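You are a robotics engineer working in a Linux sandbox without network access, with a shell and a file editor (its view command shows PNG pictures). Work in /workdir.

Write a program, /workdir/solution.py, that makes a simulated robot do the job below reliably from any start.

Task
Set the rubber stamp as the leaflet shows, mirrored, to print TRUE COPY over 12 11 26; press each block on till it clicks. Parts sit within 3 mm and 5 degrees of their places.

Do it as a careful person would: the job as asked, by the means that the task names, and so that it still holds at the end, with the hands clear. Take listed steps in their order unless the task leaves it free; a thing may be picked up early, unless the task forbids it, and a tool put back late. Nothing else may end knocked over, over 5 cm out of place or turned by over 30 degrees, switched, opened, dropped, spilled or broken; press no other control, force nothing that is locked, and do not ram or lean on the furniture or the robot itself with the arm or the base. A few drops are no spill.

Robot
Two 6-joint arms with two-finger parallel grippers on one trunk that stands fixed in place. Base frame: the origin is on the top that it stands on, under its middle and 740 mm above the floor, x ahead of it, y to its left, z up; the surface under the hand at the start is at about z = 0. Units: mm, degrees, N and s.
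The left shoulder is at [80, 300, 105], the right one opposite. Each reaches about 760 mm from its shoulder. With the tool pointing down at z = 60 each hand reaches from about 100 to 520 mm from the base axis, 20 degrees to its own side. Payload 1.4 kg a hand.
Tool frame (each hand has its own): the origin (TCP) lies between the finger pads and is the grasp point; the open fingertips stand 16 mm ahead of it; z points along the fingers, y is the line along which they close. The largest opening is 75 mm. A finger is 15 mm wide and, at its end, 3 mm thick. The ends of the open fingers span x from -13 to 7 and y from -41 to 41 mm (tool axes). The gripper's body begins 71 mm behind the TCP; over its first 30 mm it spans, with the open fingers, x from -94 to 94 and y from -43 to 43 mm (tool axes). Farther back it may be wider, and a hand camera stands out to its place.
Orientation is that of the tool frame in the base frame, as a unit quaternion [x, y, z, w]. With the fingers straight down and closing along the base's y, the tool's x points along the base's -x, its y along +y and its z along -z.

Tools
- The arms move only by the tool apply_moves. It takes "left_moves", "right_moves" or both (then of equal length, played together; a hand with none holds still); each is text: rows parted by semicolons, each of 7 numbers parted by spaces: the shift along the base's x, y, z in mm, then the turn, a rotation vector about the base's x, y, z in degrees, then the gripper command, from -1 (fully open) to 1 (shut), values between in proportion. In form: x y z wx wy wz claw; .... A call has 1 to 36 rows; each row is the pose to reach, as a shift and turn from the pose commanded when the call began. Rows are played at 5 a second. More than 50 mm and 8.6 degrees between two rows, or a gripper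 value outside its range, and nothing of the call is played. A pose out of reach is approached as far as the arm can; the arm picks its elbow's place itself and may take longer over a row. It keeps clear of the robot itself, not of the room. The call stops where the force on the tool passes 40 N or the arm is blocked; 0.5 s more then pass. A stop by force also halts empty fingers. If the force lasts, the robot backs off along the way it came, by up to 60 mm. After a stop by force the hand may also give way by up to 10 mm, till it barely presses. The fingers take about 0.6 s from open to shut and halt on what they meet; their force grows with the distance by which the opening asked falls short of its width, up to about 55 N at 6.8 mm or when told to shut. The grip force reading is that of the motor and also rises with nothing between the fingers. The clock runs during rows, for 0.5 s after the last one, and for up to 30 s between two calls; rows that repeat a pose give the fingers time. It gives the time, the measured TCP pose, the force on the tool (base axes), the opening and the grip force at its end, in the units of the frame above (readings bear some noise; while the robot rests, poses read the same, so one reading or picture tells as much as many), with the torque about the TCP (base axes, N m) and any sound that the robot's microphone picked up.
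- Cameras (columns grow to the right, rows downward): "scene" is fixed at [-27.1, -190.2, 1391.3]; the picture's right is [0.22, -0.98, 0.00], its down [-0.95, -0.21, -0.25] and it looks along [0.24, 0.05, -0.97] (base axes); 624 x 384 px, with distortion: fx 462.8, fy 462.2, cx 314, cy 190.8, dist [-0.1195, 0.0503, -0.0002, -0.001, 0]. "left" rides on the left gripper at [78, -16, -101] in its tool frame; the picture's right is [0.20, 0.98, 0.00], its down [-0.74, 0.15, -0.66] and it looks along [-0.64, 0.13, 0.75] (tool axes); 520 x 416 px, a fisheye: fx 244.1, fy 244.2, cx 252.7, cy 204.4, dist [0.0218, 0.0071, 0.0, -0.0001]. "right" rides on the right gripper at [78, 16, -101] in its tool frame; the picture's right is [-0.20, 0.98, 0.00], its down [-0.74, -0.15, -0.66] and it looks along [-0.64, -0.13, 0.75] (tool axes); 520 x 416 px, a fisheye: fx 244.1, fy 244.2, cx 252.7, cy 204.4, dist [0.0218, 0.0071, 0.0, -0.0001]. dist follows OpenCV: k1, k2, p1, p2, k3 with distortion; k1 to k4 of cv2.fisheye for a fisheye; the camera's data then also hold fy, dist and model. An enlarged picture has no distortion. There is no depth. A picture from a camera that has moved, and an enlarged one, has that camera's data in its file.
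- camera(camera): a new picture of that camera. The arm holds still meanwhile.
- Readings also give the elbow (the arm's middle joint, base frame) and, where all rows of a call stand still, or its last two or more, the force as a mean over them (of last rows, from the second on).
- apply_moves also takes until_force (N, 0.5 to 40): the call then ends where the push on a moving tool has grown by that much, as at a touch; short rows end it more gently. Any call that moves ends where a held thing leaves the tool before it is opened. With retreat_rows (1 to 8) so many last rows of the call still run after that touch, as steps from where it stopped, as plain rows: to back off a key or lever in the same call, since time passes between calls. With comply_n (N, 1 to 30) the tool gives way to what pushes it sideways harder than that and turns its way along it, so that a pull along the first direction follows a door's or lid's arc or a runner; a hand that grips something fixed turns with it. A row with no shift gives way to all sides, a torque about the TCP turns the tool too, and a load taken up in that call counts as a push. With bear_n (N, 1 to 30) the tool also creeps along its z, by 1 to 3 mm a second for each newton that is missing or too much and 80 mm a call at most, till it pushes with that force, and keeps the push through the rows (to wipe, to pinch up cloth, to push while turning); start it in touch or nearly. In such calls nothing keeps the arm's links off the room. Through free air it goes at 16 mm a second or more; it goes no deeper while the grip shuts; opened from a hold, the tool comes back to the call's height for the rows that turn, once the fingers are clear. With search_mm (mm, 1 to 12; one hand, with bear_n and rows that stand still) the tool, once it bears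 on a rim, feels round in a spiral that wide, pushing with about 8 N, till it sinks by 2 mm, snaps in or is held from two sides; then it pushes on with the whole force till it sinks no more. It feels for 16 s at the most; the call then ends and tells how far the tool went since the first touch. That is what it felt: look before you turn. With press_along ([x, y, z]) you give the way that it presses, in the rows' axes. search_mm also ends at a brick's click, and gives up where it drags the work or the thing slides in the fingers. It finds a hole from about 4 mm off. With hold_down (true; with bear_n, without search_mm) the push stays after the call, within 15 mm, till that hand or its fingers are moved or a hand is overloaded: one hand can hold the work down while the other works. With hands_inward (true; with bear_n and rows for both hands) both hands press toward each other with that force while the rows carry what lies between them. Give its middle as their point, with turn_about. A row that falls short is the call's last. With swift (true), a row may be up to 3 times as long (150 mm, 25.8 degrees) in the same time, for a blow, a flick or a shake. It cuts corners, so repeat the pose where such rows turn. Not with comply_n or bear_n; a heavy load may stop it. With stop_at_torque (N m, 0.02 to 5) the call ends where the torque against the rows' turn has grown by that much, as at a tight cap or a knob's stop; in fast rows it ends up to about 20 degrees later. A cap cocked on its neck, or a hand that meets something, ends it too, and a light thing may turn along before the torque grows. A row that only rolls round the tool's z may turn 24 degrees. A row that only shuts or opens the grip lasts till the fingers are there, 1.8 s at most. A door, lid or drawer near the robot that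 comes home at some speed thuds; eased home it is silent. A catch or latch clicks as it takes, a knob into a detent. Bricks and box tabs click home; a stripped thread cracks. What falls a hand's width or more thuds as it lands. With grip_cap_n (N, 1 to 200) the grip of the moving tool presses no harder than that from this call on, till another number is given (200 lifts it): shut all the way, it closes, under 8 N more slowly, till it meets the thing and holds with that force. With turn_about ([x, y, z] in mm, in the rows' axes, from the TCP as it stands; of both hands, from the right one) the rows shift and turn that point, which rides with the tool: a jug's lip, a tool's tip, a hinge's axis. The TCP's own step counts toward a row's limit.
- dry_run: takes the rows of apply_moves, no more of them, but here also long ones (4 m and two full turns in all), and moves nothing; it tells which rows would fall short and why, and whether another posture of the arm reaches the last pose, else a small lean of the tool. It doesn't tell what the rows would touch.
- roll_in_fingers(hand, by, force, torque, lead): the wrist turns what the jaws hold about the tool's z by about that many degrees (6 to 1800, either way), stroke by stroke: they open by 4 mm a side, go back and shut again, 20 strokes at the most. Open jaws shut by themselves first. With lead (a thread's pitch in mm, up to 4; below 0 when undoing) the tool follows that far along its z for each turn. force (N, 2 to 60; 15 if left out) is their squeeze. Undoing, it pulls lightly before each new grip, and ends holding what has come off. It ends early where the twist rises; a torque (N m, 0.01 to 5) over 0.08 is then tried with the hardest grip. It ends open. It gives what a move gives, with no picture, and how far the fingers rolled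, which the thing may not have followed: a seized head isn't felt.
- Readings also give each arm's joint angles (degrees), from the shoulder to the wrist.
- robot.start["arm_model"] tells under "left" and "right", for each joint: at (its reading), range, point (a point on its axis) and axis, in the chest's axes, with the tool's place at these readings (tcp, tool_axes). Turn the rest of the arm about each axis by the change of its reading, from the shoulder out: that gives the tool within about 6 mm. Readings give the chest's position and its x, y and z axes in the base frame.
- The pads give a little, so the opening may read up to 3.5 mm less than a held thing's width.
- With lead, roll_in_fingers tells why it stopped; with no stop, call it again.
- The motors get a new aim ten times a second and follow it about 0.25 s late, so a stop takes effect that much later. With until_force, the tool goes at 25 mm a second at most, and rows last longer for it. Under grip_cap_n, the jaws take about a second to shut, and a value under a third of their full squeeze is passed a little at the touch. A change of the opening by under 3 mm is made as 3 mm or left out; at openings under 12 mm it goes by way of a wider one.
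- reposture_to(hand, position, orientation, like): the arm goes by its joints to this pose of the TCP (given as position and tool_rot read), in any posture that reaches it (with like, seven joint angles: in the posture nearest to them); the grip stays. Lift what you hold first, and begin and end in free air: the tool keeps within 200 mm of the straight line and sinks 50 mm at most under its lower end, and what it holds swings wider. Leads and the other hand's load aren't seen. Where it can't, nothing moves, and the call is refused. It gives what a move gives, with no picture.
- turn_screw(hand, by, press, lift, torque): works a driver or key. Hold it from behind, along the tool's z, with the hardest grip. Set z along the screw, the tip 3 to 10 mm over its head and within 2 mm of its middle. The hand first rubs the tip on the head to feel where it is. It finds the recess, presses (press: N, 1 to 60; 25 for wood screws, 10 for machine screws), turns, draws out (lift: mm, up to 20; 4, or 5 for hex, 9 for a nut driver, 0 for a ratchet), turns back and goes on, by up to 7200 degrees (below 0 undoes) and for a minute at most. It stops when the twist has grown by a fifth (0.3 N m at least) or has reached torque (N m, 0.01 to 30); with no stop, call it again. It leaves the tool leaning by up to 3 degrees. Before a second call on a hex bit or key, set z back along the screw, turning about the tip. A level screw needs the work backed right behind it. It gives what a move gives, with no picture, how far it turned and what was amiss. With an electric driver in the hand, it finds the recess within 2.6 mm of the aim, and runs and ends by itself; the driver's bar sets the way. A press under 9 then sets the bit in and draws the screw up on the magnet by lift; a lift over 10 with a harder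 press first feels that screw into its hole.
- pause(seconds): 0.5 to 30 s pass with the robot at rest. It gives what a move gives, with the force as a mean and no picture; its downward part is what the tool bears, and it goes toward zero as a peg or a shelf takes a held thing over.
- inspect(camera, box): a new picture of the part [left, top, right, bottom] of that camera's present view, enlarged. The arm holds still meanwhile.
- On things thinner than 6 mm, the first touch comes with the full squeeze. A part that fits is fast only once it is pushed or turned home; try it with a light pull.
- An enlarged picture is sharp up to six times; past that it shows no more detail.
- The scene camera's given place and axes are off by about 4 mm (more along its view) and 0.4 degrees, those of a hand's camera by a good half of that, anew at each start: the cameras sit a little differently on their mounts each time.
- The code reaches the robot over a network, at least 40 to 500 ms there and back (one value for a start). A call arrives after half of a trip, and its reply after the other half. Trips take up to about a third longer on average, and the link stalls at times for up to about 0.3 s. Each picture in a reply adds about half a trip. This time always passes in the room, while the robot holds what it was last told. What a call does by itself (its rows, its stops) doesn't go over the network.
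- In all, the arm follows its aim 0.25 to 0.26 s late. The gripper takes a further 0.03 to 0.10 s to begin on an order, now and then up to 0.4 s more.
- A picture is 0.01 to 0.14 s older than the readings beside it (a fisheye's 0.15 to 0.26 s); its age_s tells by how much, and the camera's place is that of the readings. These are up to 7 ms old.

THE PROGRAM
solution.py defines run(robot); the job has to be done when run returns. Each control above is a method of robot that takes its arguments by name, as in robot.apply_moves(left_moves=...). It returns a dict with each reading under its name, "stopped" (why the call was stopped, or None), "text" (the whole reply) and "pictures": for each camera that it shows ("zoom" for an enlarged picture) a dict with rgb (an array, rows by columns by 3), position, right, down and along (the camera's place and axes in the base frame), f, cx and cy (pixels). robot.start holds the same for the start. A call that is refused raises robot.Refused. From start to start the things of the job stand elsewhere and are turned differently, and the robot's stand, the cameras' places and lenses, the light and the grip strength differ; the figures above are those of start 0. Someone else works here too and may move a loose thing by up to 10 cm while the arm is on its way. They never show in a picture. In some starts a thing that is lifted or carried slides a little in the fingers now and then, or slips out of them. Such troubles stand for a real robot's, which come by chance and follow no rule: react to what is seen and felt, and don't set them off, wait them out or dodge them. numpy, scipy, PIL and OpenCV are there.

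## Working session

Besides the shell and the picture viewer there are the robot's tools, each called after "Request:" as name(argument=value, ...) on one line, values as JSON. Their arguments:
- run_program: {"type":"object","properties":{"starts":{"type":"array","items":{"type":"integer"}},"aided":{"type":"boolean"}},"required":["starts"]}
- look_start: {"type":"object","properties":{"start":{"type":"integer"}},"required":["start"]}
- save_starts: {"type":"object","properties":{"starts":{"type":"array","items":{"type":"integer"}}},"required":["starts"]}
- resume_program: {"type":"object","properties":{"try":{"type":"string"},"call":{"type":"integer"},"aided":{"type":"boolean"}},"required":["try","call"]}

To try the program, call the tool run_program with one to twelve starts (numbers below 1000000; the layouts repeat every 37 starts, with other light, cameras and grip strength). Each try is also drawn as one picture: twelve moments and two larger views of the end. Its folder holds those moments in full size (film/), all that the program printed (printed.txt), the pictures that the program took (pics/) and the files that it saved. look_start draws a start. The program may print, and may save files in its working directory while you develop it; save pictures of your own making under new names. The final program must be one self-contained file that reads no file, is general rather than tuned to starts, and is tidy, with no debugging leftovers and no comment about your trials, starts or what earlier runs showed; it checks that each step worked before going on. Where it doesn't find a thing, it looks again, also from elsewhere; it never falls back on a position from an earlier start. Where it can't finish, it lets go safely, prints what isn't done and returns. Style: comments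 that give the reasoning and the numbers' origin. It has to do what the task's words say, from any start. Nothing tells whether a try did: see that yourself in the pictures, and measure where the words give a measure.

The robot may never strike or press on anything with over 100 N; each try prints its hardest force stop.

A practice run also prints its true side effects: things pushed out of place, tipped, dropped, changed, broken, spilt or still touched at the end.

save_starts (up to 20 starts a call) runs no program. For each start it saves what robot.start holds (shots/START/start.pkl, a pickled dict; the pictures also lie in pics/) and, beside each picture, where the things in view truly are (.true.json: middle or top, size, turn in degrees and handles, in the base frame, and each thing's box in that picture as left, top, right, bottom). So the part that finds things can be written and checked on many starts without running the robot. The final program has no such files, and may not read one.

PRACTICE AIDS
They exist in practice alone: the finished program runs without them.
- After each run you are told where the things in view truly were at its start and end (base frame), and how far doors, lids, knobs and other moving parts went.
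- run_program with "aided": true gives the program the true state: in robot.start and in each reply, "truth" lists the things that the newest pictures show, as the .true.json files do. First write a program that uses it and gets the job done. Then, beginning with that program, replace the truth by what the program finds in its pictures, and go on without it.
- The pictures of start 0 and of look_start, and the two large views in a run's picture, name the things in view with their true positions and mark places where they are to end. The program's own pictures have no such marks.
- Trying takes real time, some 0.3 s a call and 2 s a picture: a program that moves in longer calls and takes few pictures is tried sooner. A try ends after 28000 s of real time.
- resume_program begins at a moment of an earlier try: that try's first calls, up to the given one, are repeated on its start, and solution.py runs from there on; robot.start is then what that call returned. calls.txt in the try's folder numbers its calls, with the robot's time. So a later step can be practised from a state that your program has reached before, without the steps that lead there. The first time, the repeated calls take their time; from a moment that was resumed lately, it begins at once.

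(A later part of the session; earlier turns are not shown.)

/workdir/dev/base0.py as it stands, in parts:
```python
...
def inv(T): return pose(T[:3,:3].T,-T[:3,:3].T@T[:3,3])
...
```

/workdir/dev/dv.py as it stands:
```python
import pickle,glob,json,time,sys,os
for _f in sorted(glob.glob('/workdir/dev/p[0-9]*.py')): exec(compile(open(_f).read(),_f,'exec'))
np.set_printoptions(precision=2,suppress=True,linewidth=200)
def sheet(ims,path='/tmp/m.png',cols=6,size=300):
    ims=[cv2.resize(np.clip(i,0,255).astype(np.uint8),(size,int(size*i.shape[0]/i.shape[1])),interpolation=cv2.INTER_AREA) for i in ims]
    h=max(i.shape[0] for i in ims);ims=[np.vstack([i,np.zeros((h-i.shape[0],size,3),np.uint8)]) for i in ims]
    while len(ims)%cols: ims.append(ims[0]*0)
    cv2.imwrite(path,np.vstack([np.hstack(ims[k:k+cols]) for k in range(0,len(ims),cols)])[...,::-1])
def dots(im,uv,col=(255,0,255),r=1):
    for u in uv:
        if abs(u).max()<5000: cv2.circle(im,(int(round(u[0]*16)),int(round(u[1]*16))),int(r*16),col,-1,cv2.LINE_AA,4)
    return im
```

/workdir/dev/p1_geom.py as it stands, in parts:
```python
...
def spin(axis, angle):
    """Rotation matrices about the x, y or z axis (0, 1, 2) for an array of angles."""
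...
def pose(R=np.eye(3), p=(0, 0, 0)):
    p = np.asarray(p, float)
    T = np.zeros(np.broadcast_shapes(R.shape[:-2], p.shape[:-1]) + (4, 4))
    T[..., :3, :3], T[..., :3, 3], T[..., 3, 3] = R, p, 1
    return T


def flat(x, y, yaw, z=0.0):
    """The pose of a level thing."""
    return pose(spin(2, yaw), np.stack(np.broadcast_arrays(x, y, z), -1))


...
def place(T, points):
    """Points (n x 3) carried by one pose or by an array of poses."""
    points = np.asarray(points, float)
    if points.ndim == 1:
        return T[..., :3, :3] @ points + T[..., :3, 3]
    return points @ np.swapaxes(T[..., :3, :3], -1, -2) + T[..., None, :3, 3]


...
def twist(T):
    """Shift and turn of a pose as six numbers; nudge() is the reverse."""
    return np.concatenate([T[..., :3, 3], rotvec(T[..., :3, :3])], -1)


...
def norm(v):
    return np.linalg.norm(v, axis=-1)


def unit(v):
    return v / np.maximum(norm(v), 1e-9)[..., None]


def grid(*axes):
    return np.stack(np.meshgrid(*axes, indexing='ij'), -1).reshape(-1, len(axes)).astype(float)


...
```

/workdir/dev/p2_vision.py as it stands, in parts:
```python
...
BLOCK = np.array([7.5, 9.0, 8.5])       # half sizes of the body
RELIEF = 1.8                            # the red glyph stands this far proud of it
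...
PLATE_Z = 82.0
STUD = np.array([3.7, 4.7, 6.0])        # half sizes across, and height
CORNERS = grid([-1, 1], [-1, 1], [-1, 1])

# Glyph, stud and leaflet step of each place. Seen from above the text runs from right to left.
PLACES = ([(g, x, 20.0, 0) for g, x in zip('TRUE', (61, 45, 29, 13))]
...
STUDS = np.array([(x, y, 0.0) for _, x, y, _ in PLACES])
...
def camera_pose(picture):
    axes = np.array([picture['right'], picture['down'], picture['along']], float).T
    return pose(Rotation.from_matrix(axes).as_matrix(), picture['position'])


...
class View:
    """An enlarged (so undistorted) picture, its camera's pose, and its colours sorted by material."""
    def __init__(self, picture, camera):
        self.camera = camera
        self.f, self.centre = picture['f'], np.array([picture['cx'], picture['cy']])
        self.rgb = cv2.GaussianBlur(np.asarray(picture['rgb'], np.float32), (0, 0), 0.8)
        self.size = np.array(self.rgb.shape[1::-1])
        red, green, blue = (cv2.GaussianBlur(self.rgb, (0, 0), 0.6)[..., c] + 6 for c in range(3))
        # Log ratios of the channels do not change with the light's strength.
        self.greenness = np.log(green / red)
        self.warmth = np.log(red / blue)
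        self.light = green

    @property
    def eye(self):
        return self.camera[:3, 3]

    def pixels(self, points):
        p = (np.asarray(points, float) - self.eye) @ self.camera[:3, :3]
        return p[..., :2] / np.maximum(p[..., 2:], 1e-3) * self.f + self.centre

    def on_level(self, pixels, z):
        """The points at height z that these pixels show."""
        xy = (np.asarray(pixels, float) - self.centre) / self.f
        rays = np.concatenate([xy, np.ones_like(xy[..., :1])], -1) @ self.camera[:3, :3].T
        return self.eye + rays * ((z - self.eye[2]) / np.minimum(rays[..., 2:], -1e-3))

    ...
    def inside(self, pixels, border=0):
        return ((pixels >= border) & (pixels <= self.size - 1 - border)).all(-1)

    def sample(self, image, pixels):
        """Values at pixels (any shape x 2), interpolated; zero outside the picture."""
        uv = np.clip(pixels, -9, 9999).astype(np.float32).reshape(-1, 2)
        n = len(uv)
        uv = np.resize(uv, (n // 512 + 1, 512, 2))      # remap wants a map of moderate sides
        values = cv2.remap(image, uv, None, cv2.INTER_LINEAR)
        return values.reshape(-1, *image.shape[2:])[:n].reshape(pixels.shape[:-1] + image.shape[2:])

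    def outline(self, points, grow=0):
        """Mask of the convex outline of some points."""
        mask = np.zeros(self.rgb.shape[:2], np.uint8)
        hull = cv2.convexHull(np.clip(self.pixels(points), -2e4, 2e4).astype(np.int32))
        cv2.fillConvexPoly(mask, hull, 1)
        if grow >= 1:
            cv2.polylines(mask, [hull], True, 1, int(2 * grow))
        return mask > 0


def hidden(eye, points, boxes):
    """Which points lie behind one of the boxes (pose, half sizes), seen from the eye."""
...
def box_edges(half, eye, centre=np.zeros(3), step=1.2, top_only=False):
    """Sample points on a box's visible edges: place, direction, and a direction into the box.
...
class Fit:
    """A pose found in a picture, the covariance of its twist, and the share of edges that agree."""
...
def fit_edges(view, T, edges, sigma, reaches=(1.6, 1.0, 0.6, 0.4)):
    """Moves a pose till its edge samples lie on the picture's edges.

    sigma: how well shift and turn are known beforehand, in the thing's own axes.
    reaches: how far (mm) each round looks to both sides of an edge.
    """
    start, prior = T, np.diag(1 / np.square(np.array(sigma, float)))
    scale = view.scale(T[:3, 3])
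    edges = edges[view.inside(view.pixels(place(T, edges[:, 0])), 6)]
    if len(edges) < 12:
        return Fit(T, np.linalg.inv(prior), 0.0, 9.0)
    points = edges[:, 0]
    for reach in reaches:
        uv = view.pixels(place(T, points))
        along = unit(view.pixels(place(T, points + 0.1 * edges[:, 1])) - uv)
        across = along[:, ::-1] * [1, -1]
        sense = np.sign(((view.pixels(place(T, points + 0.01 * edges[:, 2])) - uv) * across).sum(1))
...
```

View /tmp/m.png

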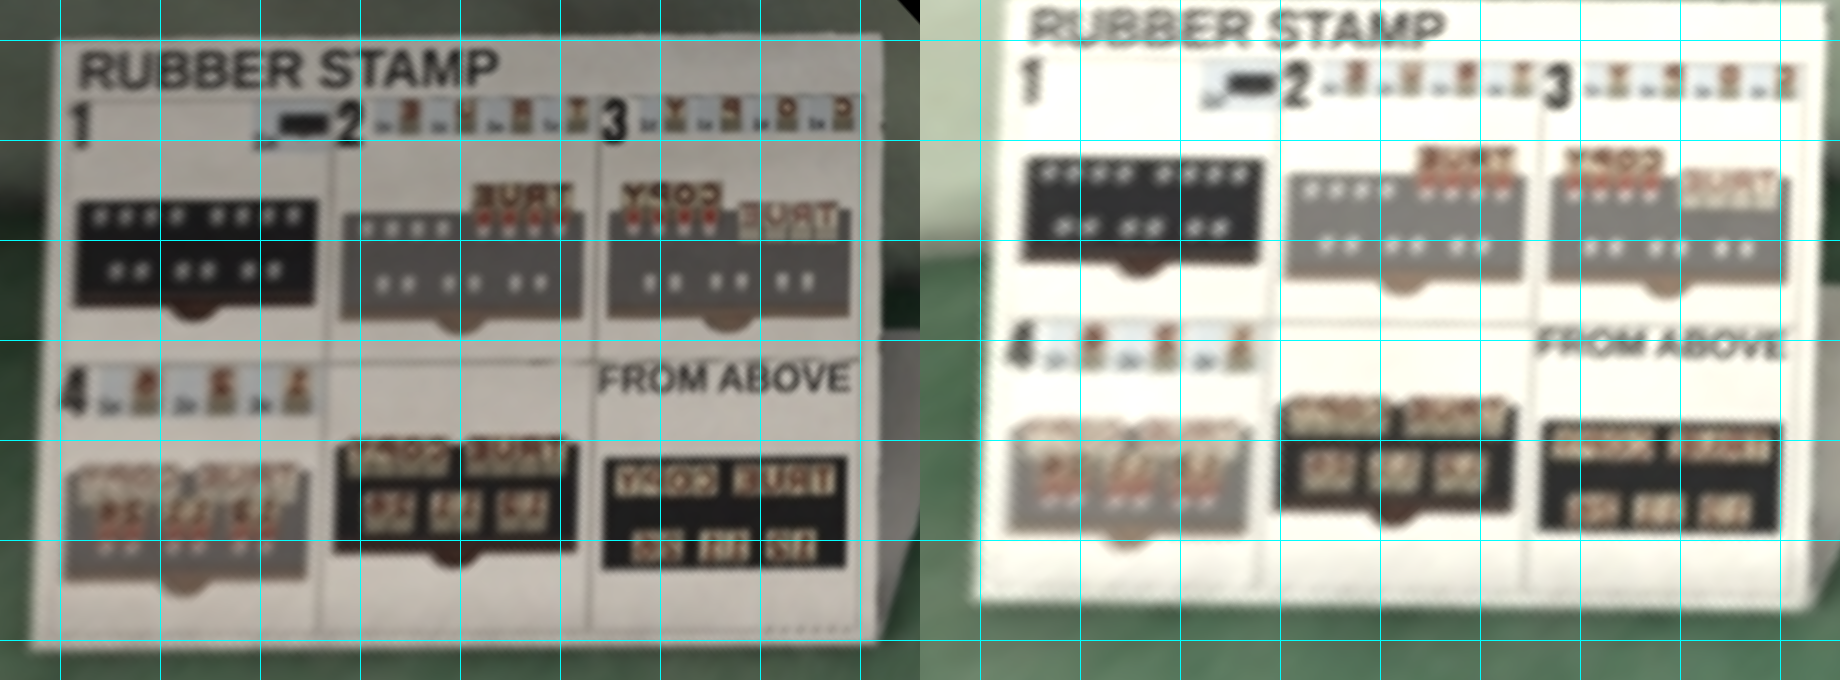

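```bash
cd /workdir/dev; python3 - <<'E'
s=open('p2_vision.py').read()
s=s.replace("STUD = np.array([3.7, 4.7, 6.0])        # half sizes across, and height","STUD = np.array([3.85, 4.85, 3.0])      # half sizes\nCRADLE = np.array([84.0, 41.0])         # half sizes of the wooden stand that holds the mount\nBOARD = np.array([100.0, 50.0, 10.0])   # half sizes and height of the board under it")
s=s.replace('''        self.light = green

''','''        self.light = green
        self.covered = np.zeros(green.shape, bool)      # pixels known to show the robot
        # The green table is in every picture and serves as the measure for cast and exposure.
        table = self.greenness > 0.15
        self.table_green = np.median(self.greenness[table]) if table.mean() > 0.01 else 0.3
        self.table_light = np.median(green[table]) if table.mean() > 0.01 else 80.0
        self.table = self.greenness > 0.55 * self.table_green
        self.red = self.greenness < -0.6

''')
s=s.replace('''        values = cv2.remap(image, uv, None, cv2.INTER_LINEAR)''','''        values = cv2.remap(image.astype(np.float32, copy=False), uv, None, cv2.INTER_LINEAR)''')
s=s.replace('''        n = len(uv)
        uv = np.resize(uv, (n // 512 + 1, 512, 2))      # remap wants a map of moderate sides
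''','''        n = len(uv)
        uv = np.resize(uv, (n // 1024 + 1, 1024, 2))    # remap wants a map of moderate sides
''')
s=s.replace('''    def outline(self''','''    def shows(self, points, border=0):
        """Which points are in the picture and not behind the robot."""
        pixels = self.pixels(points)
        return self.inside(pixels, border) & (self.sample(self.covered, pixels) < 0.5)

    def outline(self''')
s=s.replace('''    edges = edges[view.inside(view.pixels(place(T, edges[:, 0])), 6)]''','''    edges = edges[view.shows(place(T, edges[:, 0]), 6)]''')
s=s.replace('''        mask = np.zeros(self.rgb.shape[:2], np.uint8)
''','''        mask = np.zeros(self.rgb.shape[:2], np.uint8)
        points = points[(points - self.eye) @ self.camera[:3, 2] > 5]
        if len(points) < 3:
            return mask > 0
''')
s=s.replace('''# Glyph, stud and''','''# The leaflet is an A3 sheet that leans back on a stand; its frame lies in the middle of its foot.
SHEET = pose(spin(0, 63), (0, -96, 0))
LEAFLET = np.array([(x, y, z) for x in (-210, 210) for y, z in ((-96, 0), (96, 0), (39, 265))], float)
# Its six drawings: left, right, bottom, top on the sheet, and lightness against the paper's.
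DRAWINGS = [(-192, -70, 167, 218, 0.2), (-60, 62, 160, 212, 0.45), (73, 195, 160, 212, 0.45),
            (-195, -73, 30, 85, 0.55), (-62, 60, 45, 100, 0.3), (72, 194, 36, 91, 0.3)]


def arc(x, y, rx, ry, start, end):
    return [(x + rx * math.cos(a), y + ry * math.sin(a)) for a in np.radians(np.linspace(start, end, 14))]


# The glyphs' strokes as they print; on a block they are mirrored.
STROKE = 2.0
BOWL = [(-4.4, -6.3), (-4.4, 6.3)] + arc(0.9, 2.9, 3.5, 3.4, 90, -90) + [(-4.4, -0.5)]
GLYPHS = {
    'T': [[(-4.7, 6.3), (4.7, 6.3)], [(0, 6.3), (0, -6.3)]],
    'R': [BOWL, [(0, -0.5), (4.4, -6.3)]],
    'U': [[(-4.4, 6.3)] + arc(0, -2, 4.4, 4.3, 180, 360) + [(4.4, 6.3)]],
    'E': [[(4.4, 6.3), (-4.4, 6.3), (-4.4, -6.3), (4.4, -6.3)], [(-4.4, 0), (2.7, 0)]],
    'C': [arc(0, 0, 4.7, 6.3, 45, 315)],
    'O': [arc(0, 0, 4.7, 6.3, 0, 180), arc(0, 0, 4.7, 6.3, 180, 360)],
    'P': [BOWL],
    'Y': [[(-4.7, 6.3), (0, 0), (4.7, 6.3)], [(0, 0), (0, -6.3)]],
    '1': [[(-3, 3.6), (0.5, 6.3), (0.5, -6.3)], [(-3, -6.3), (3.6, -6.3)]],
    '2': [arc(0, 2.7, 4.2, 3.6, 165, -40) + [(-4.4, -6.3), (4.4, -6.3)]],
    '6': [arc(0, -2.5, 4.2, 3.8, 0, 360), [(-4.2, -2.5)] + arc(1, 0, 5.2, 6.3, 180, 65)],
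}

# Glyph, stud and''')
open('p2_vision.py','w').write(s)
E
cat > p3_find.py <<'E'
# ------------------------------------------------------------------------------------------------
# Finding things in pictures
# ------------------------------------------------------------------------------------------------

def best_level_pose(score, middle, spans, steps):
    """Grid search over x, y and yaw, narrowed twice; gives the pose and its score."""
    middle, spans, steps = (np.array(a, float) for a in (middle, spans, steps))
    for _ in range(3):
        trials = middle + grid(*[np.arange(-span, span + 1e-6, step) for span, step in zip(spans, steps)])
        scores = np.concatenate([score(flat(*part.T)) for part in np.array_split(trials, len(trials) // 5000 + 1)])
        middle, spans, steps = trials[scores.argmax()], steps, steps / 3
    return flat(*middle), scores.max()


def ramp(x, low, high):
    return np.clip((x - low) / (high - low), 0, 1)


def find_mount(views):
    """The mount's rough pose (either way round): a dark plate in a frame of orange wood."""
    plate = grid(np.linspace(-70, 70, 8), [-30, -8, 8, 30], [PLATE_Z])
    wood = np.concatenate([grid([-93, 93], [-42, -14, 14, 42], [8]), grid([-60, 0, 60], [-45, 45], [8]),
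                           grid([-82, 82], [-25, 25], [30, 75]), grid([-62, 62], [-40, 40], [30, 65])])
    maps = []
    for view in views:
        orange = ramp(-view.greenness, 0.15, 0.3) * ramp(view.warmth, 0.3, 0.5)
        dark = ramp(-view.light / view.table_light, -1.0, -0.7) * (1 - orange) * ~view.table
        maps.append(np.dstack([dark, orange, np.ones_like(dark)]) * ~view.covered[..., None])

    def score(poses):
        result = 1.0
        for channel, points in enumerate((plate, wood)):
            total = sum(v.sample(m, v.pixels(place(poses, points))).mean(1) for v, m in zip(views, maps))
            result = result * total[:, channel] / (total[:, 2] + 0.3)
        return result
    return best_level_pose(score, (380, 0, -90), (300, 360, 90), (12, 12, 12))


def find_leaflet(views, middle, spans):
    """The leaflet's pose: where the pictures best correlate with its paper, drawings and foot."""
    spots = grid(np.r_[-203, -170, -130, -90, -40, 0, 40, 90, 130, 170, 203],
                 np.r_[8, 20, 55, 75, 115, 148, 178, 200, 232, 268], [0])
    shade = np.ones(len(spots))
    for left, right, bottom, top, lightness in DRAWINGS:
        shade[(spots[:, 0] > left) & (spots[:, 0] < right) & (spots[:, 1] > bottom) & (spots[:, 1] < top)] = lightness
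    table = np.concatenate([grid(np.linspace(-200, 200, 11), [-104], [0]), grid([-220, 220], [-100, -90], [0])])
    points = np.concatenate([place(SHEET, spots), table])
    shade = np.r_[shade, np.full(len(table), 0.4)]
    maps = [np.dstack([np.log(cv2.GaussianBlur(v.light, (0, 0), 1.2)), ~v.covered]).astype(np.float32) for v in views]

    def score(poses):
        total, count = 0.0, 0.3 * len(points)
        for view, image in zip(views, maps):
            values = view.sample(image, view.pixels(place(poses, points)))
            seen = values[..., 1] > 0.99
            n = seen.sum(1)
            a, b = ((x - (x * seen).sum(1, keepdims=True) / np.maximum(n, 1)[:, None]) * seen
                    for x in (values[..., 0], np.log(shade)))
            total = total + n * (a * b).sum(1) / np.sqrt(((a * a).sum(1) + 0.02 * n + 1) * ((b * b).sum(1) + 1))
            count = count + n
        return total / count
    return best_level_pose(score, middle, spans, (12, 12, 4))


def search_studs(view, mount, span, turn):
    """Shifts and turns the empty mount till its studs fall on bright spots of the dark plate."""
    spots = STUDS[:, None] + [[0, 0, 2 * STUD[2]], [8, 0, 2], [-8, 0, 2], [0, 9.5, 0], [0, -9.5, 0]]
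    light = np.log(cv2.GaussianBlur(view.light, (0, 0), 1.2 * view.scale(mount[:3, 3])))
    image = np.dstack([light, ~view.covered]).astype(np.float32)

    def score(poses):
        values = view.sample(image, view.pixels(place(mount @ poses, spots.reshape(-1, 3)))).reshape(-1, 14, 5, 2)
        contrast = values[..., 0, 0] - values[..., 1:, 0].max(-1)
        return (np.clip(contrast, -0.2, 0.6) * (values[..., 1].min(-1) > 0.99)).mean(1)
    found = [best_level_pose(score, (0, 0, half), (span, span, turn), (2, 2, 2)) for half in (0, 180)]
    return mount @ max(found, key=lambda f: f[1])[0]


def block_boxes(T):
    """A block's body and its glyph, as boxes."""
    return [(T, BLOCK), (T @ pose(p=(0, 0, BLOCK[2])), np.array([5.8, 7.4, RELIEF]))]


def seat(index):
    """The pose, in the mount's frame, of a block that is home on its stud."""
    return pose(p=STUDS[index] + [0, 0, BLOCK[2]])


def fit_mount(view, mount, filled, sigma, boxes=(), reaches=(2.4, 1.6, 1.0, 0.6, 0.4)):
    """The mount's exact pose, from its free studs and from the blocks that sit on it."""
    eye = place(inv(mount), view.eye)
    boxes = [(inv(mount) @ T, half + 0.7) for T, half in boxes]
    edges = []
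    for index, stud in enumerate(STUDS):
        if index in filled:
            edges.append(box_edges(BLOCK, eye, seat(index)[:3, 3], top_only=True))
            boxes += block_boxes(seat(index))
        else:
            edges.append(box_edges(STUD, eye, stud + [0, 0, STUD[2]], top_only=True))
    edges = np.concatenate(edges)
    return fit_edges(view, mount, edges[~hidden(eye, edges[:, 0], boxes)], sigma, reaches)


def fit_block(view, T, sigma, reaches=(1.6, 1.0, 0.6, 0.4), boxes=()):
    """A block's exact pose near T. The glyph and the given boxes may hide some of its edges."""
    edges = box_edges(BLOCK, place(inv(T), view.eye))
    shown = ~hidden(view.eye, place(T, edges[:, 0]), block_boxes(T)[1:] + list(boxes))
    return fit_edges(view, T, edges[shown], sigma, reaches)


def block_mask(view):
    """Pixels that may belong to a block: cream or red, so neither table, wood nor anything dark."""
    cream = (view.greenness > -0.22) & (view.warmth > -0.12) & (view.light > 0.6 * view.table_light)
    return ((cream & ~view.table) | view.red) & ~view.covered


def find_blobs(view, mask, level=0.0):
    """Patches of a block's size that hold a bright face: their places and their pixels."""
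    count, labels, stats, middles = cv2.connectedComponentsWithStats(mask.astype(np.uint8), connectivity=4)
    blobs = []
    for k in range(1, count):
        point = view.on_level(middles[k], level + 8)
        ray = point - view.eye
        # A block shows 270 to 480 mm2, by the side it is seen from; the picture's rim stretches it.
        area = stats[k, cv2.CC_STAT_AREA] / view.scale(point) ** 2 * (unit(ray) @ view.camera[:3, 2])
        if 130 < area < 1000 and stats[k, 2:4].max() < 60 * view.scale(point) and ray[2] < -0.25 * norm(ray):
            pixels = labels == k
            if np.percentile(view.light[pixels], 85) > 1.3 * view.table_light:
                blobs.append((point, pixels))
    return blobs


def face_doubt(view, T, red):
    """How badly the red pixels and the dark socket contradict which way the block faces."""
    scale = view.scale(T[:3, 3])
    facing = unit(place(inv(T), view.eye))[2]
    glyph = view.outline(place(T, CORNERS * [5.8, 7.4, RELIEF / 2] + [0, 0, BLOCK[2] + RELIEF / 2]), 0.5 * scale)
    if facing < 0:
        glyph &= ~view.outline(place(T, CORNERS * (BLOCK - 0.6)))
    doubt = min((red & ~glyph).sum() / scale ** 2 / 10, 1.0)
    if facing > 0.15:
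        doubt += 1 - min((red & glyph).sum() / max(0.15 * (glyph & ~view.covered).sum(), 1), 1.0)
    elif facing < -0.15:
        hole, rim = (np.median(view.sample(view.light, view.pixels(place(T, points)))) + 1 for points in (
            grid([-2, 0, 2], [-3, 0, 3], [-BLOCK[2]]), grid([-6, 6], [-7, 0, 7], [-BLOCK[2]])))
        doubt += 0.5 - 0.5 * ramp(math.log(rim / hole), 0.03, 0.2)
    return doubt


def resting_block(view, pixels, level=0.0):
    """The pose of the block that a patch shows, on whichever face it rests; None if it is none."""
    rows, columns = np.nonzero(pixels)
    spots = np.stack([columns, rows], 1)
    middle = view.on_level(spots.mean(0), level + 8)
    cream = spots[~view.red[rows, columns]]
    if len(cream) < 30:
        return None
    # First the yaw of a like cube, from the outline's reach in 24 directions.
    ways = np.array(arc(0, 0, 1, 1, 0, 166) + arc(0, 0, 1, 1, 180, 346))
    cubes = flat(middle[0], middle[1], np.arange(0.0, 90, 3), level + 8.3)
    miss = (cream @ ways.T).max(0) - (view.pixels(place(cubes, CORNERS * 8.3)) @ ways.T).max(1)
    slide = miss @ np.linalg.pinv(ways).T
    cost = np.abs(miss - slide @ ways.T).mean(1)
    peaks = [k for k in np.argsort(cost) if cost[k] <= min(cost[k - 1], cost[(k + 1) % len(cost)])][:2]
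    red = view.red & (cv2.dilate(pixels.astype(np.uint8), np.ones((5, 5))) > 0)
    best, best_score = None, -9.0
    for k, quarter, (axis, rest) in itertools.product(peaks, (0, 90), (
            (0, spin(1, -90)), (1, spin(0, 90)), (2, np.eye(3)))):
        centre = view.on_level(view.pixels(cubes[k, :3, 3]) + slide[k], level + BLOCK[axis])
        T = pose(cubes[k, :3, :3] @ spin(2, quarter) @ rest, centre)
        sigma = np.r_[np.where(np.arange(3) == axis, 3.0, 5.0), np.where(np.arange(3) == axis, 8.0, 1.5)]
        fit = fit_block(view, fit_block(view, T, sigma, (2.5, 1.6, 1.0)).T, sigma, (0.8, 0.5, 0.4))
        for flip in (np.eye(3), spin(1 if axis == 1 else 0, 180)):
            turned = fit.T @ pose(flip)
            score = fit.support - 2 * fit.error - 0.4 * face_doubt(view, turned, red) \
                - 0.02 * max(abs(turned[2, 3] - level - BLOCK[axis]) - 3, 0)
            if score > best_score:
                best, best_score = Fit(turned, fit.covariance, fit.support, fit.error), score
    return best if best_score > 0.3 else None


def read_glyph(view, T):
    """The glyph on a block that faces the camera, and its pose the right way round; or None."""
    eye = place(inv(T), view.eye)
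    if unit(eye)[2] < 0.45:
        return None
    fine, half = 5, 11                  # cells to the mm, and half the side of the patch compared
    across = np.arange(-half * fine, half * fine) / fine
    spots = grid(across, across, [BLOCK[2] + RELIEF])[:, [1, 0, 2]]
    seen = view.sample(ramp(-view.greenness, 0.3, 0.7), view.pixels(place(T, spots))).reshape(len(across), -1)
    seen = cv2.GaussianBlur(seen, (0, 0), 1.5)
    scores = {}
    for (name, strokes), sense in itertools.product(GLYPHS.items(), (1, -1)):
        drawn = np.zeros(seen.shape, np.uint8)
        for depth in np.linspace(0, RELIEF, 5):     # the raised glyph shows its flanks too
            lines = [((np.array(s) * [-sense, sense] + eye[:2] / eye[2] * depth + half) * fine * 16).astype(np.int32)
                     for s in strokes]
            cv2.polylines(drawn, lines, False, 1, int(STROKE * fine), shift=4)
        drawn = cv2.GaussianBlur(drawn.astype(np.float32), (0, 0), 1.5)[fine:-fine, fine:-fine]
        scores[name, sense] = cv2.matchTemplate(seen, drawn, cv2.TM_CCOEFF_NORMED).max()
    ranked = sorted(scores, key=scores.get, reverse=True)
    (name, sense), rival = ranked[0], next(key for key in ranked[1:] if ranked[0][0] + key[0] != 'OO')
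    note('glyph', name, sense, round(scores[name, sense], 3), rival, round(scores[rival], 3)) #dev
    if scores[name, sense] < 0.8 or scores[name, sense] - scores[rival] < 0.02:
        return None
    return name, T if sense == 1 or name == 'O' else T @ pose(spin(2, 180))


def find_fingertip(view, tip, root):
    """The pixel of a dark finger's far end, looked for near the point tip; root lies on the finger."""
    scale, at = view.scale(tip), view.pixels(tip)
    way = unit(at - view.pixels(root))
    across = np.arange(-9, 9, 0.1) * scale
    patch = at + grid(across, across).reshape(len(across), -1, 2) @ np.array([way, way[::-1] * [1, -1]])
    if not view.inside(patch).all():
        return None
    colour = np.dstack([np.log(view.sample(view.light, patch)), 2 * view.sample(view.greenness, patch)])
    first = colour[:15].reshape(-1, 2)
    finger = np.median(first[np.argsort(first.sum(1))[:len(first) // 8]], 0)
    unlike = np.maximum(colour - finger, 0).sum(2)
    behind = np.median(unlike[-30:])
    _, labels = cv2.connectedComponents((unlike < 0.5 * min(behind, 1.2)).astype(np.uint8))
    row = labels[5][labels[5] > 0]
    if behind < 0.4 or not len(row):
        return None
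    rows, columns = np.nonzero(labels == np.bincount(row).argmax())
    end = rows > rows.max() - 15        # the last 1.5 mm
    if rows.max() > len(across) - 10 or not 100 < end.sum() < 700:
        return None
    return patch[rows[end], columns[end]].mean(0)


E
cat >> dv.py <<'E'
def note(*a): print(*a)
E
cat > /tmp/a.py <<'E'
exec(open('dv.py').read())
obs={'right':[],'left':[]};ims=[]
for s in (3,5,8,10,12,14,18,21):
  for side in('right','left'):
    L=pickle.load(open(f'../runs/008_start{s}/{side}_log.pkl','rb'));o=[]
    for e in L:
      if e['tag']!='tips': continue
      C=camera_pose(e['pic']);v=View(e['pic'],inv(e['T'])@C)
      if not obs[side]: print(side,twist(v.camera),v.camera[:3,:3].round(4).tolist(),e['pic']['f'])
      u=[find_fingertip(v,np.array([-1,k*(e['width']/2+1.5),16]),np.array([3,k*(e['width']/2+3),0])) for k in(1,-1)]
      im=e['pic']['rgb'].copy()
      if u[0] is not None and u[1] is not None:
        dots(im,u,r=2)
        r=[v.on_level(x,0)*0+unit(v.camera[:3,:3]@np.r_[(x-v.centre)/v.f,1]) for x in u]
        t=least_squares(lambda p:np.concatenate([v.pixels(p+[0,k*(e['width']/2+1.2),0])-x for k,x in zip((1,-1),u)]),[0,0,16.]);o.append(t.x.round(1).tolist()+[abs(t.fun).max().round(1)]);obs[side].append(t.x)
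      else: o.append(None)
      ims.append(im[100:400])
    print(s,side,o)
for side in obs: print(np.mean(obs[side],0),np.std(obs[side],0))
sheet(ims[:16],cols=4,size=450)
E
python3 - < /tmp/a.py | sed 's/np.float64//g'
```

```text
right [ 77.68  16.46 -99.76 -29.59 -36.14  96.76] [[-0.2011, -0.7388, -0.6432], [0.9796, -0.1526, -0.131], [-0.0014, -0.6564, 0.7544]] 570.6
3 right [[4.6, 1.9, 17.6, (1.2)], [5.3, 1.7, 17.0, (0.7)]]
left [ 77.93 -15.84 -99.17 -34.48 -27.92  74.68] [[0.2036, -0.7379, -0.6435], [0.9791, 0.1523, 0.1351], [-0.0017, -0.6575, 0.7534]] 570.6
3 left [[2.2, 4.4, 18.6, (1.9)], [2.8, 4.8, 18.5, (1.9)]]
5 right [[7.9, 0.8, 13.8, (1.6)], [7.9, 0.5, 14.0, (1.1)]]
5 left [[3.7, -1.3, 15.9, (0.8)], [4.6, -1.1, 14.4, (0.8)]]
8 right [[1.1, 2.4, 16.8, (1.4)], [1.4, 2.2, 16.8, (1.5)]]
8 left [[3.0, 0.8, 16.6, (1.4)], [2.9, 1.5, 16.1, (0.3)]]
10 right [None, [1.8, -0.5, 19.2, (0.9)]]
10 left [[1.3, 1.4, 17.9, (0.5)], [3.3, 0.6, 15.9, (1.5)]]
12 right [[5.0, 1.0, 15.6, (1.7)], [5.1, 0.8, 15.2, (1.0)]]
12 left [[3.3, -1.2, 16.4, (0.8)], [3.8, -1.1, 16.8, (0.6)]]
14 right [[2.0, -0.9, 19.7, (2.1)], [1.8, -1.0, 19.6, (2.4)]]
14 left [[4.8, 2.6, 13.6, (0.9)], [5.2, 2.5, 13.2, (0.2)]]
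18 right [[5.3, -1.5, 17.8, (0.4)], [5.9, -1.7, 17.6, (1.4)]]
18 left [None, None]
21 right [[3.4, -0.6, 17.7, (1.4)], [3.6, -0.8, 17.2, (1.5)]]
21 left [[4.7, 0.9, 14.2, (2.1)], [5.4, 1.6, 13.4, (1.5)]]
[ 4.13  0.28 17.04] [2.14 1.33 1.74]
[ 3.65  1.18 15.83] [1.15 1.9  1.77]
```

View /tmp/m.png

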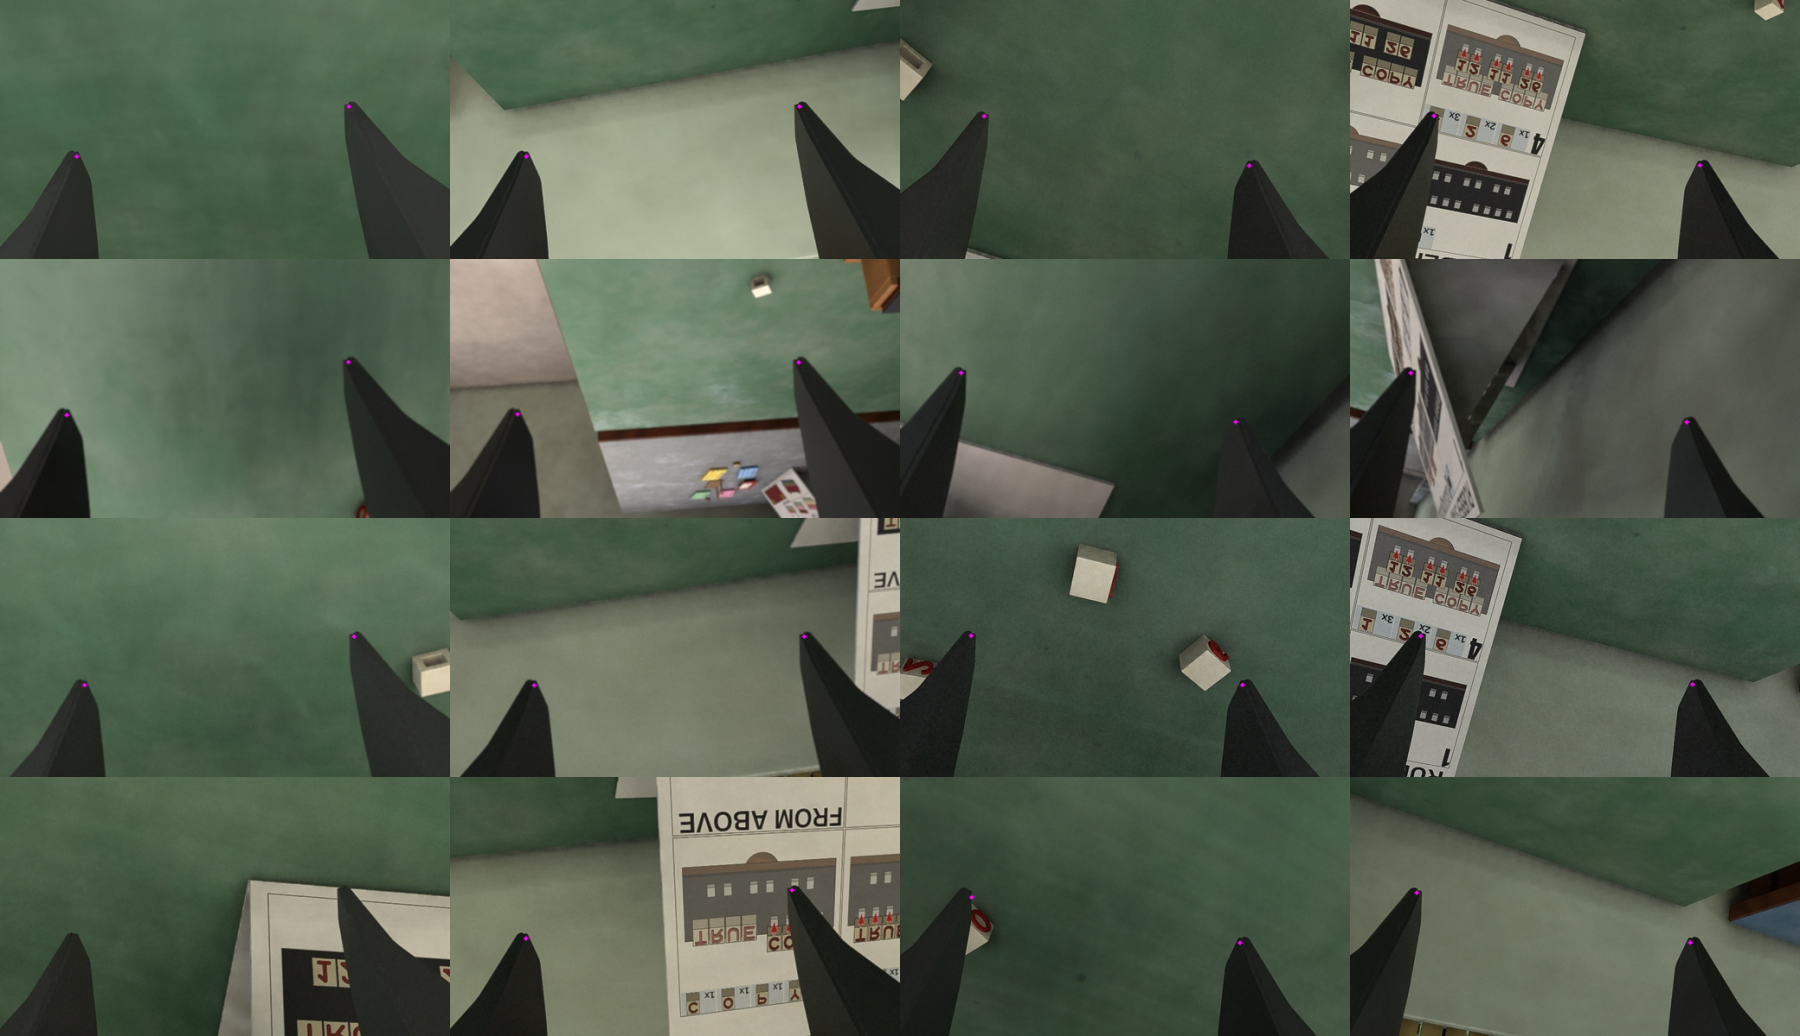

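```bash
cd /workdir; ls; ls dev runs shots; cat dev/p1_geom.py
```

```text
dev
mont.py
pics
runs
shots
solution.py
start0
dev:
base0.py
dv.py
exp.py
grid.py
p1_geom.py
p2_vision.py
p3_find.py
pnp.py

runs:
002_start0
003_start0
005_start0
006_start0
006_start2
007_start0
008_start10
008_start12
008_start14
008_start18
008_start21
008_start3
008_start5
008_start8

shots:
0
1
10
11
12
13
14
15
16
17
18
19
2
20
21
22
23
3
4
5
6
7
8
9
"""Sets the rubber stamp: TRUE COPY over 12 11 26, mirrored, in the leaflet's order.

The 14 type blocks lie on their sides. Each is gripped with the hand leaning one way and put down
with the hand leaning the other way, which stands it up. Its glyph is read from above, and when its
turn has come it is gripped again, steered over its stud by the hand camera, and pressed till it
clicks. The arms' readings are several mm and degrees off, so the studs also serve to calibrate them.

Units: mm, degrees, N. Poses are 4 x 4 matrices in the base frame unless a comment says otherwise.
"""
import itertools
import math

import cv2
import numpy as np
from scipy.optimize import least_squares
from scipy.spatial.transform import Rotation

# ------------------------------------------------------------------------------------------------
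# Poses
# ------------------------------------------------------------------------------------------------

UP = np.array([0.0, 0.0, 1.0])
DOWN = np.diag([-1.0, 1.0, -1.0])       # the tool's axes with the fingers straight down


def rot(vector):
    return Rotation.from_rotvec(np.array(vector, float), degrees=True).as_matrix()


def rotvec(R):
    return Rotation.from_matrix(R).as_rotvec(degrees=True)


def spin(axis, angle):
    """Rotation matrices about the x, y or z axis (0, 1, 2) for an array of angles."""
    a = np.radians(angle)
    i, j = (axis + 1) % 3, (axis + 2) % 3
    R = np.zeros(np.shape(a) + (3, 3))
    R[..., axis, axis] = 1
    R[..., i, i] = R[..., j, j] = np.cos(a)
    R[..., j, i] = np.sin(a)
    R[..., i, j] = -np.sin(a)
    return R


def pose(R=np.eye(3), p=(0, 0, 0)):
    p = np.asarray(p, float)
    T = np.zeros(np.broadcast_shapes(R.shape[:-2], p.shape[:-1]) + (4, 4))
    T[..., :3, :3], T[..., :3, 3], T[..., 3, 3] = R, p, 1
    return T


def flat(x, y, yaw, z=0.0):
    """The pose of a level thing."""
    return pose(spin(2, yaw), np.stack(np.broadcast_arrays(x, y, z), -1))


def yaw_of(T):
    return math.degrees(math.atan2(T[1, 0], T[0, 0]))


def inv(T):
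    R = np.swapaxes(T[..., :3, :3], -1, -2)
    return pose(R, -(R @ T[..., :3, 3:])[..., 0])


def place(T, points):
    """Points (n x 3) carried by one pose or by an array of poses."""
    points = np.asarray(points, float)
    if points.ndim == 1:
        return T[..., :3, :3] @ points + T[..., :3, 3]
    return points @ np.swapaxes(T[..., :3, :3], -1, -2) + T[..., None, :3, 3]


def shifted(T, by):
    return pose(T[..., :3, :3], T[..., :3, 3] + by)


def twist(T):
    """Shift and turn of a pose as six numbers; nudge() is the reverse."""
    return np.concatenate([T[..., :3, 3], rotvec(T[..., :3, :3])], -1)


def nudge(d):
    return pose(rot(d[3:]), d[:3])


def apart(A, B):
    """Distance and angle between two poses."""
    return norm(A[:3, 3] - B[:3, 3]), norm(rotvec(A[:3, :3].T @ B[:3, :3]))


def norm(v):
    return np.linalg.norm(v, axis=-1)


def unit(v):
    return v / np.maximum(norm(v), 1e-9)[..., None]


def grid(*axes):
    return np.stack(np.meshgrid(*axes, indexing='ij'), -1).reshape(-1, len(axes)).astype(float)


# ------------------------------------------------------------------------------------------------
# Kinematics. The lengths and ranges are those of robot.start['arm_model'], written for the right
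# arm in closed form; the left arm is its mirror image.
# ------------------------------------------------------------------------------------------------

SIDES = {'right': 1, 'left': -1}
ARM_ROOT = np.array([60.0, -300.0, 105.0])
SHOULDER_OUT, UPPER_ARM, FOREARM, WRIST_DROP, ELBOW_ZERO = 20.0, 264.0, 252.2, 74.0, 103.77
WRIST_TO_TCP = np.array([44.0, 0.0, 166.3])
JOINT_MIN = np.array([-148.0, -88, 2, -88, 2, -118])
JOINT_MAX = np.array([173.0, 118, 175, 88, 178, 118])


def mirror(side, T):
    m = np.array([1, SIDES[side], 1, 1.0])
    return T * m[:, None] * m


def chain(side, q):
    """The tool's pose, and the places of shoulder, elbow, joint 4, wrist and the wrist's motor."""
    q = np.asarray(q, float)
    A = spin(2, q[..., 0])
    shoulder = ARM_ROOT + A[..., 0] * SHOULDER_OUT
    elbow = shoulder + (A @ spin(1, q[..., 1]))[..., 2] * UPPER_ARM
    fourth = elbow + (A @ spin(1, q[..., 1] + q[..., 2] - ELBOW_ZERO))[..., 0] * FOREARM
    B = A @ spin(1, q[..., 1] + q[..., 2] + q[..., 3] - 180)
    wrist = fourth - B[..., 2] * WRIST_DROP
    R = B @ spin(0, 90 - q[..., 4]) @ DOWN @ spin(2, q[..., 5])
    joints = np.stack([shoulder, elbow, fourth, wrist, wrist + 45 * B[..., 0]], -2)
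    return mirror(side, pose(R, wrist + R @ WRIST_TO_TCP)), joints * [1, SIDES[side], 1]


def forward(side, q):
    return chain(side, q)[0]


def inverse(side, T):
    """Joint angles for tool poses (elbow up); NaN where the arm is too short."""
    T = mirror(side, T)
    R = T[..., :3, :3]
    w = T[..., :3, 3] - R @ WRIST_TO_TCP - ARM_ROOT
    q1 = np.degrees(np.arctan2(w[..., 1], w[..., 0]))
    R = spin(2, -q1) @ R
    q5 = 90 - np.degrees(np.arcsin(np.clip(R[..., 1, 2], -1, 1)))
    pitch = np.arctan2(-R[..., 0, 2], -R[..., 2, 2])
    out = norm(w[..., :2]) - SHOULDER_OUT + WRIST_DROP * np.sin(pitch)
    up = w[..., 2] + WRIST_DROP * np.cos(pitch)
    d = np.hypot(out, up)
    d = np.where((d < UPPER_ARM + FOREARM) & (d > 50), d, np.nan)
    q2 = np.degrees(np.arctan2(out, up) - np.arccos((UPPER_ARM ** 2 + d * d - FOREARM ** 2) / (2 * UPPER_ARM * d)))
    q3 = 90 + ELBOW_ZERO - np.degrees(np.arccos((UPPER_ARM ** 2 + FOREARM ** 2 - d * d) / (2 * UPPER_ARM * FOREARM)))
    roll = DOWN @ spin(0, q5 - 90) @ spin(1, -np.degrees(pitch)) @ R
    q6 = np.degrees(np.arctan2(roll[..., 1, 0], roll[..., 0, 0]))
    return np.stack([q1, q2, q3, np.degrees(pitch) + 180 - q2 - q3, q5, q6], -1)


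def joint_room(q):
    """Degrees left to the nearest joint end; far below zero where there is no solution."""
    return np.nan_to_num(np.minimum(q - JOINT_MIN, JOINT_MAX - q), nan=-99.0).min(-1)
```

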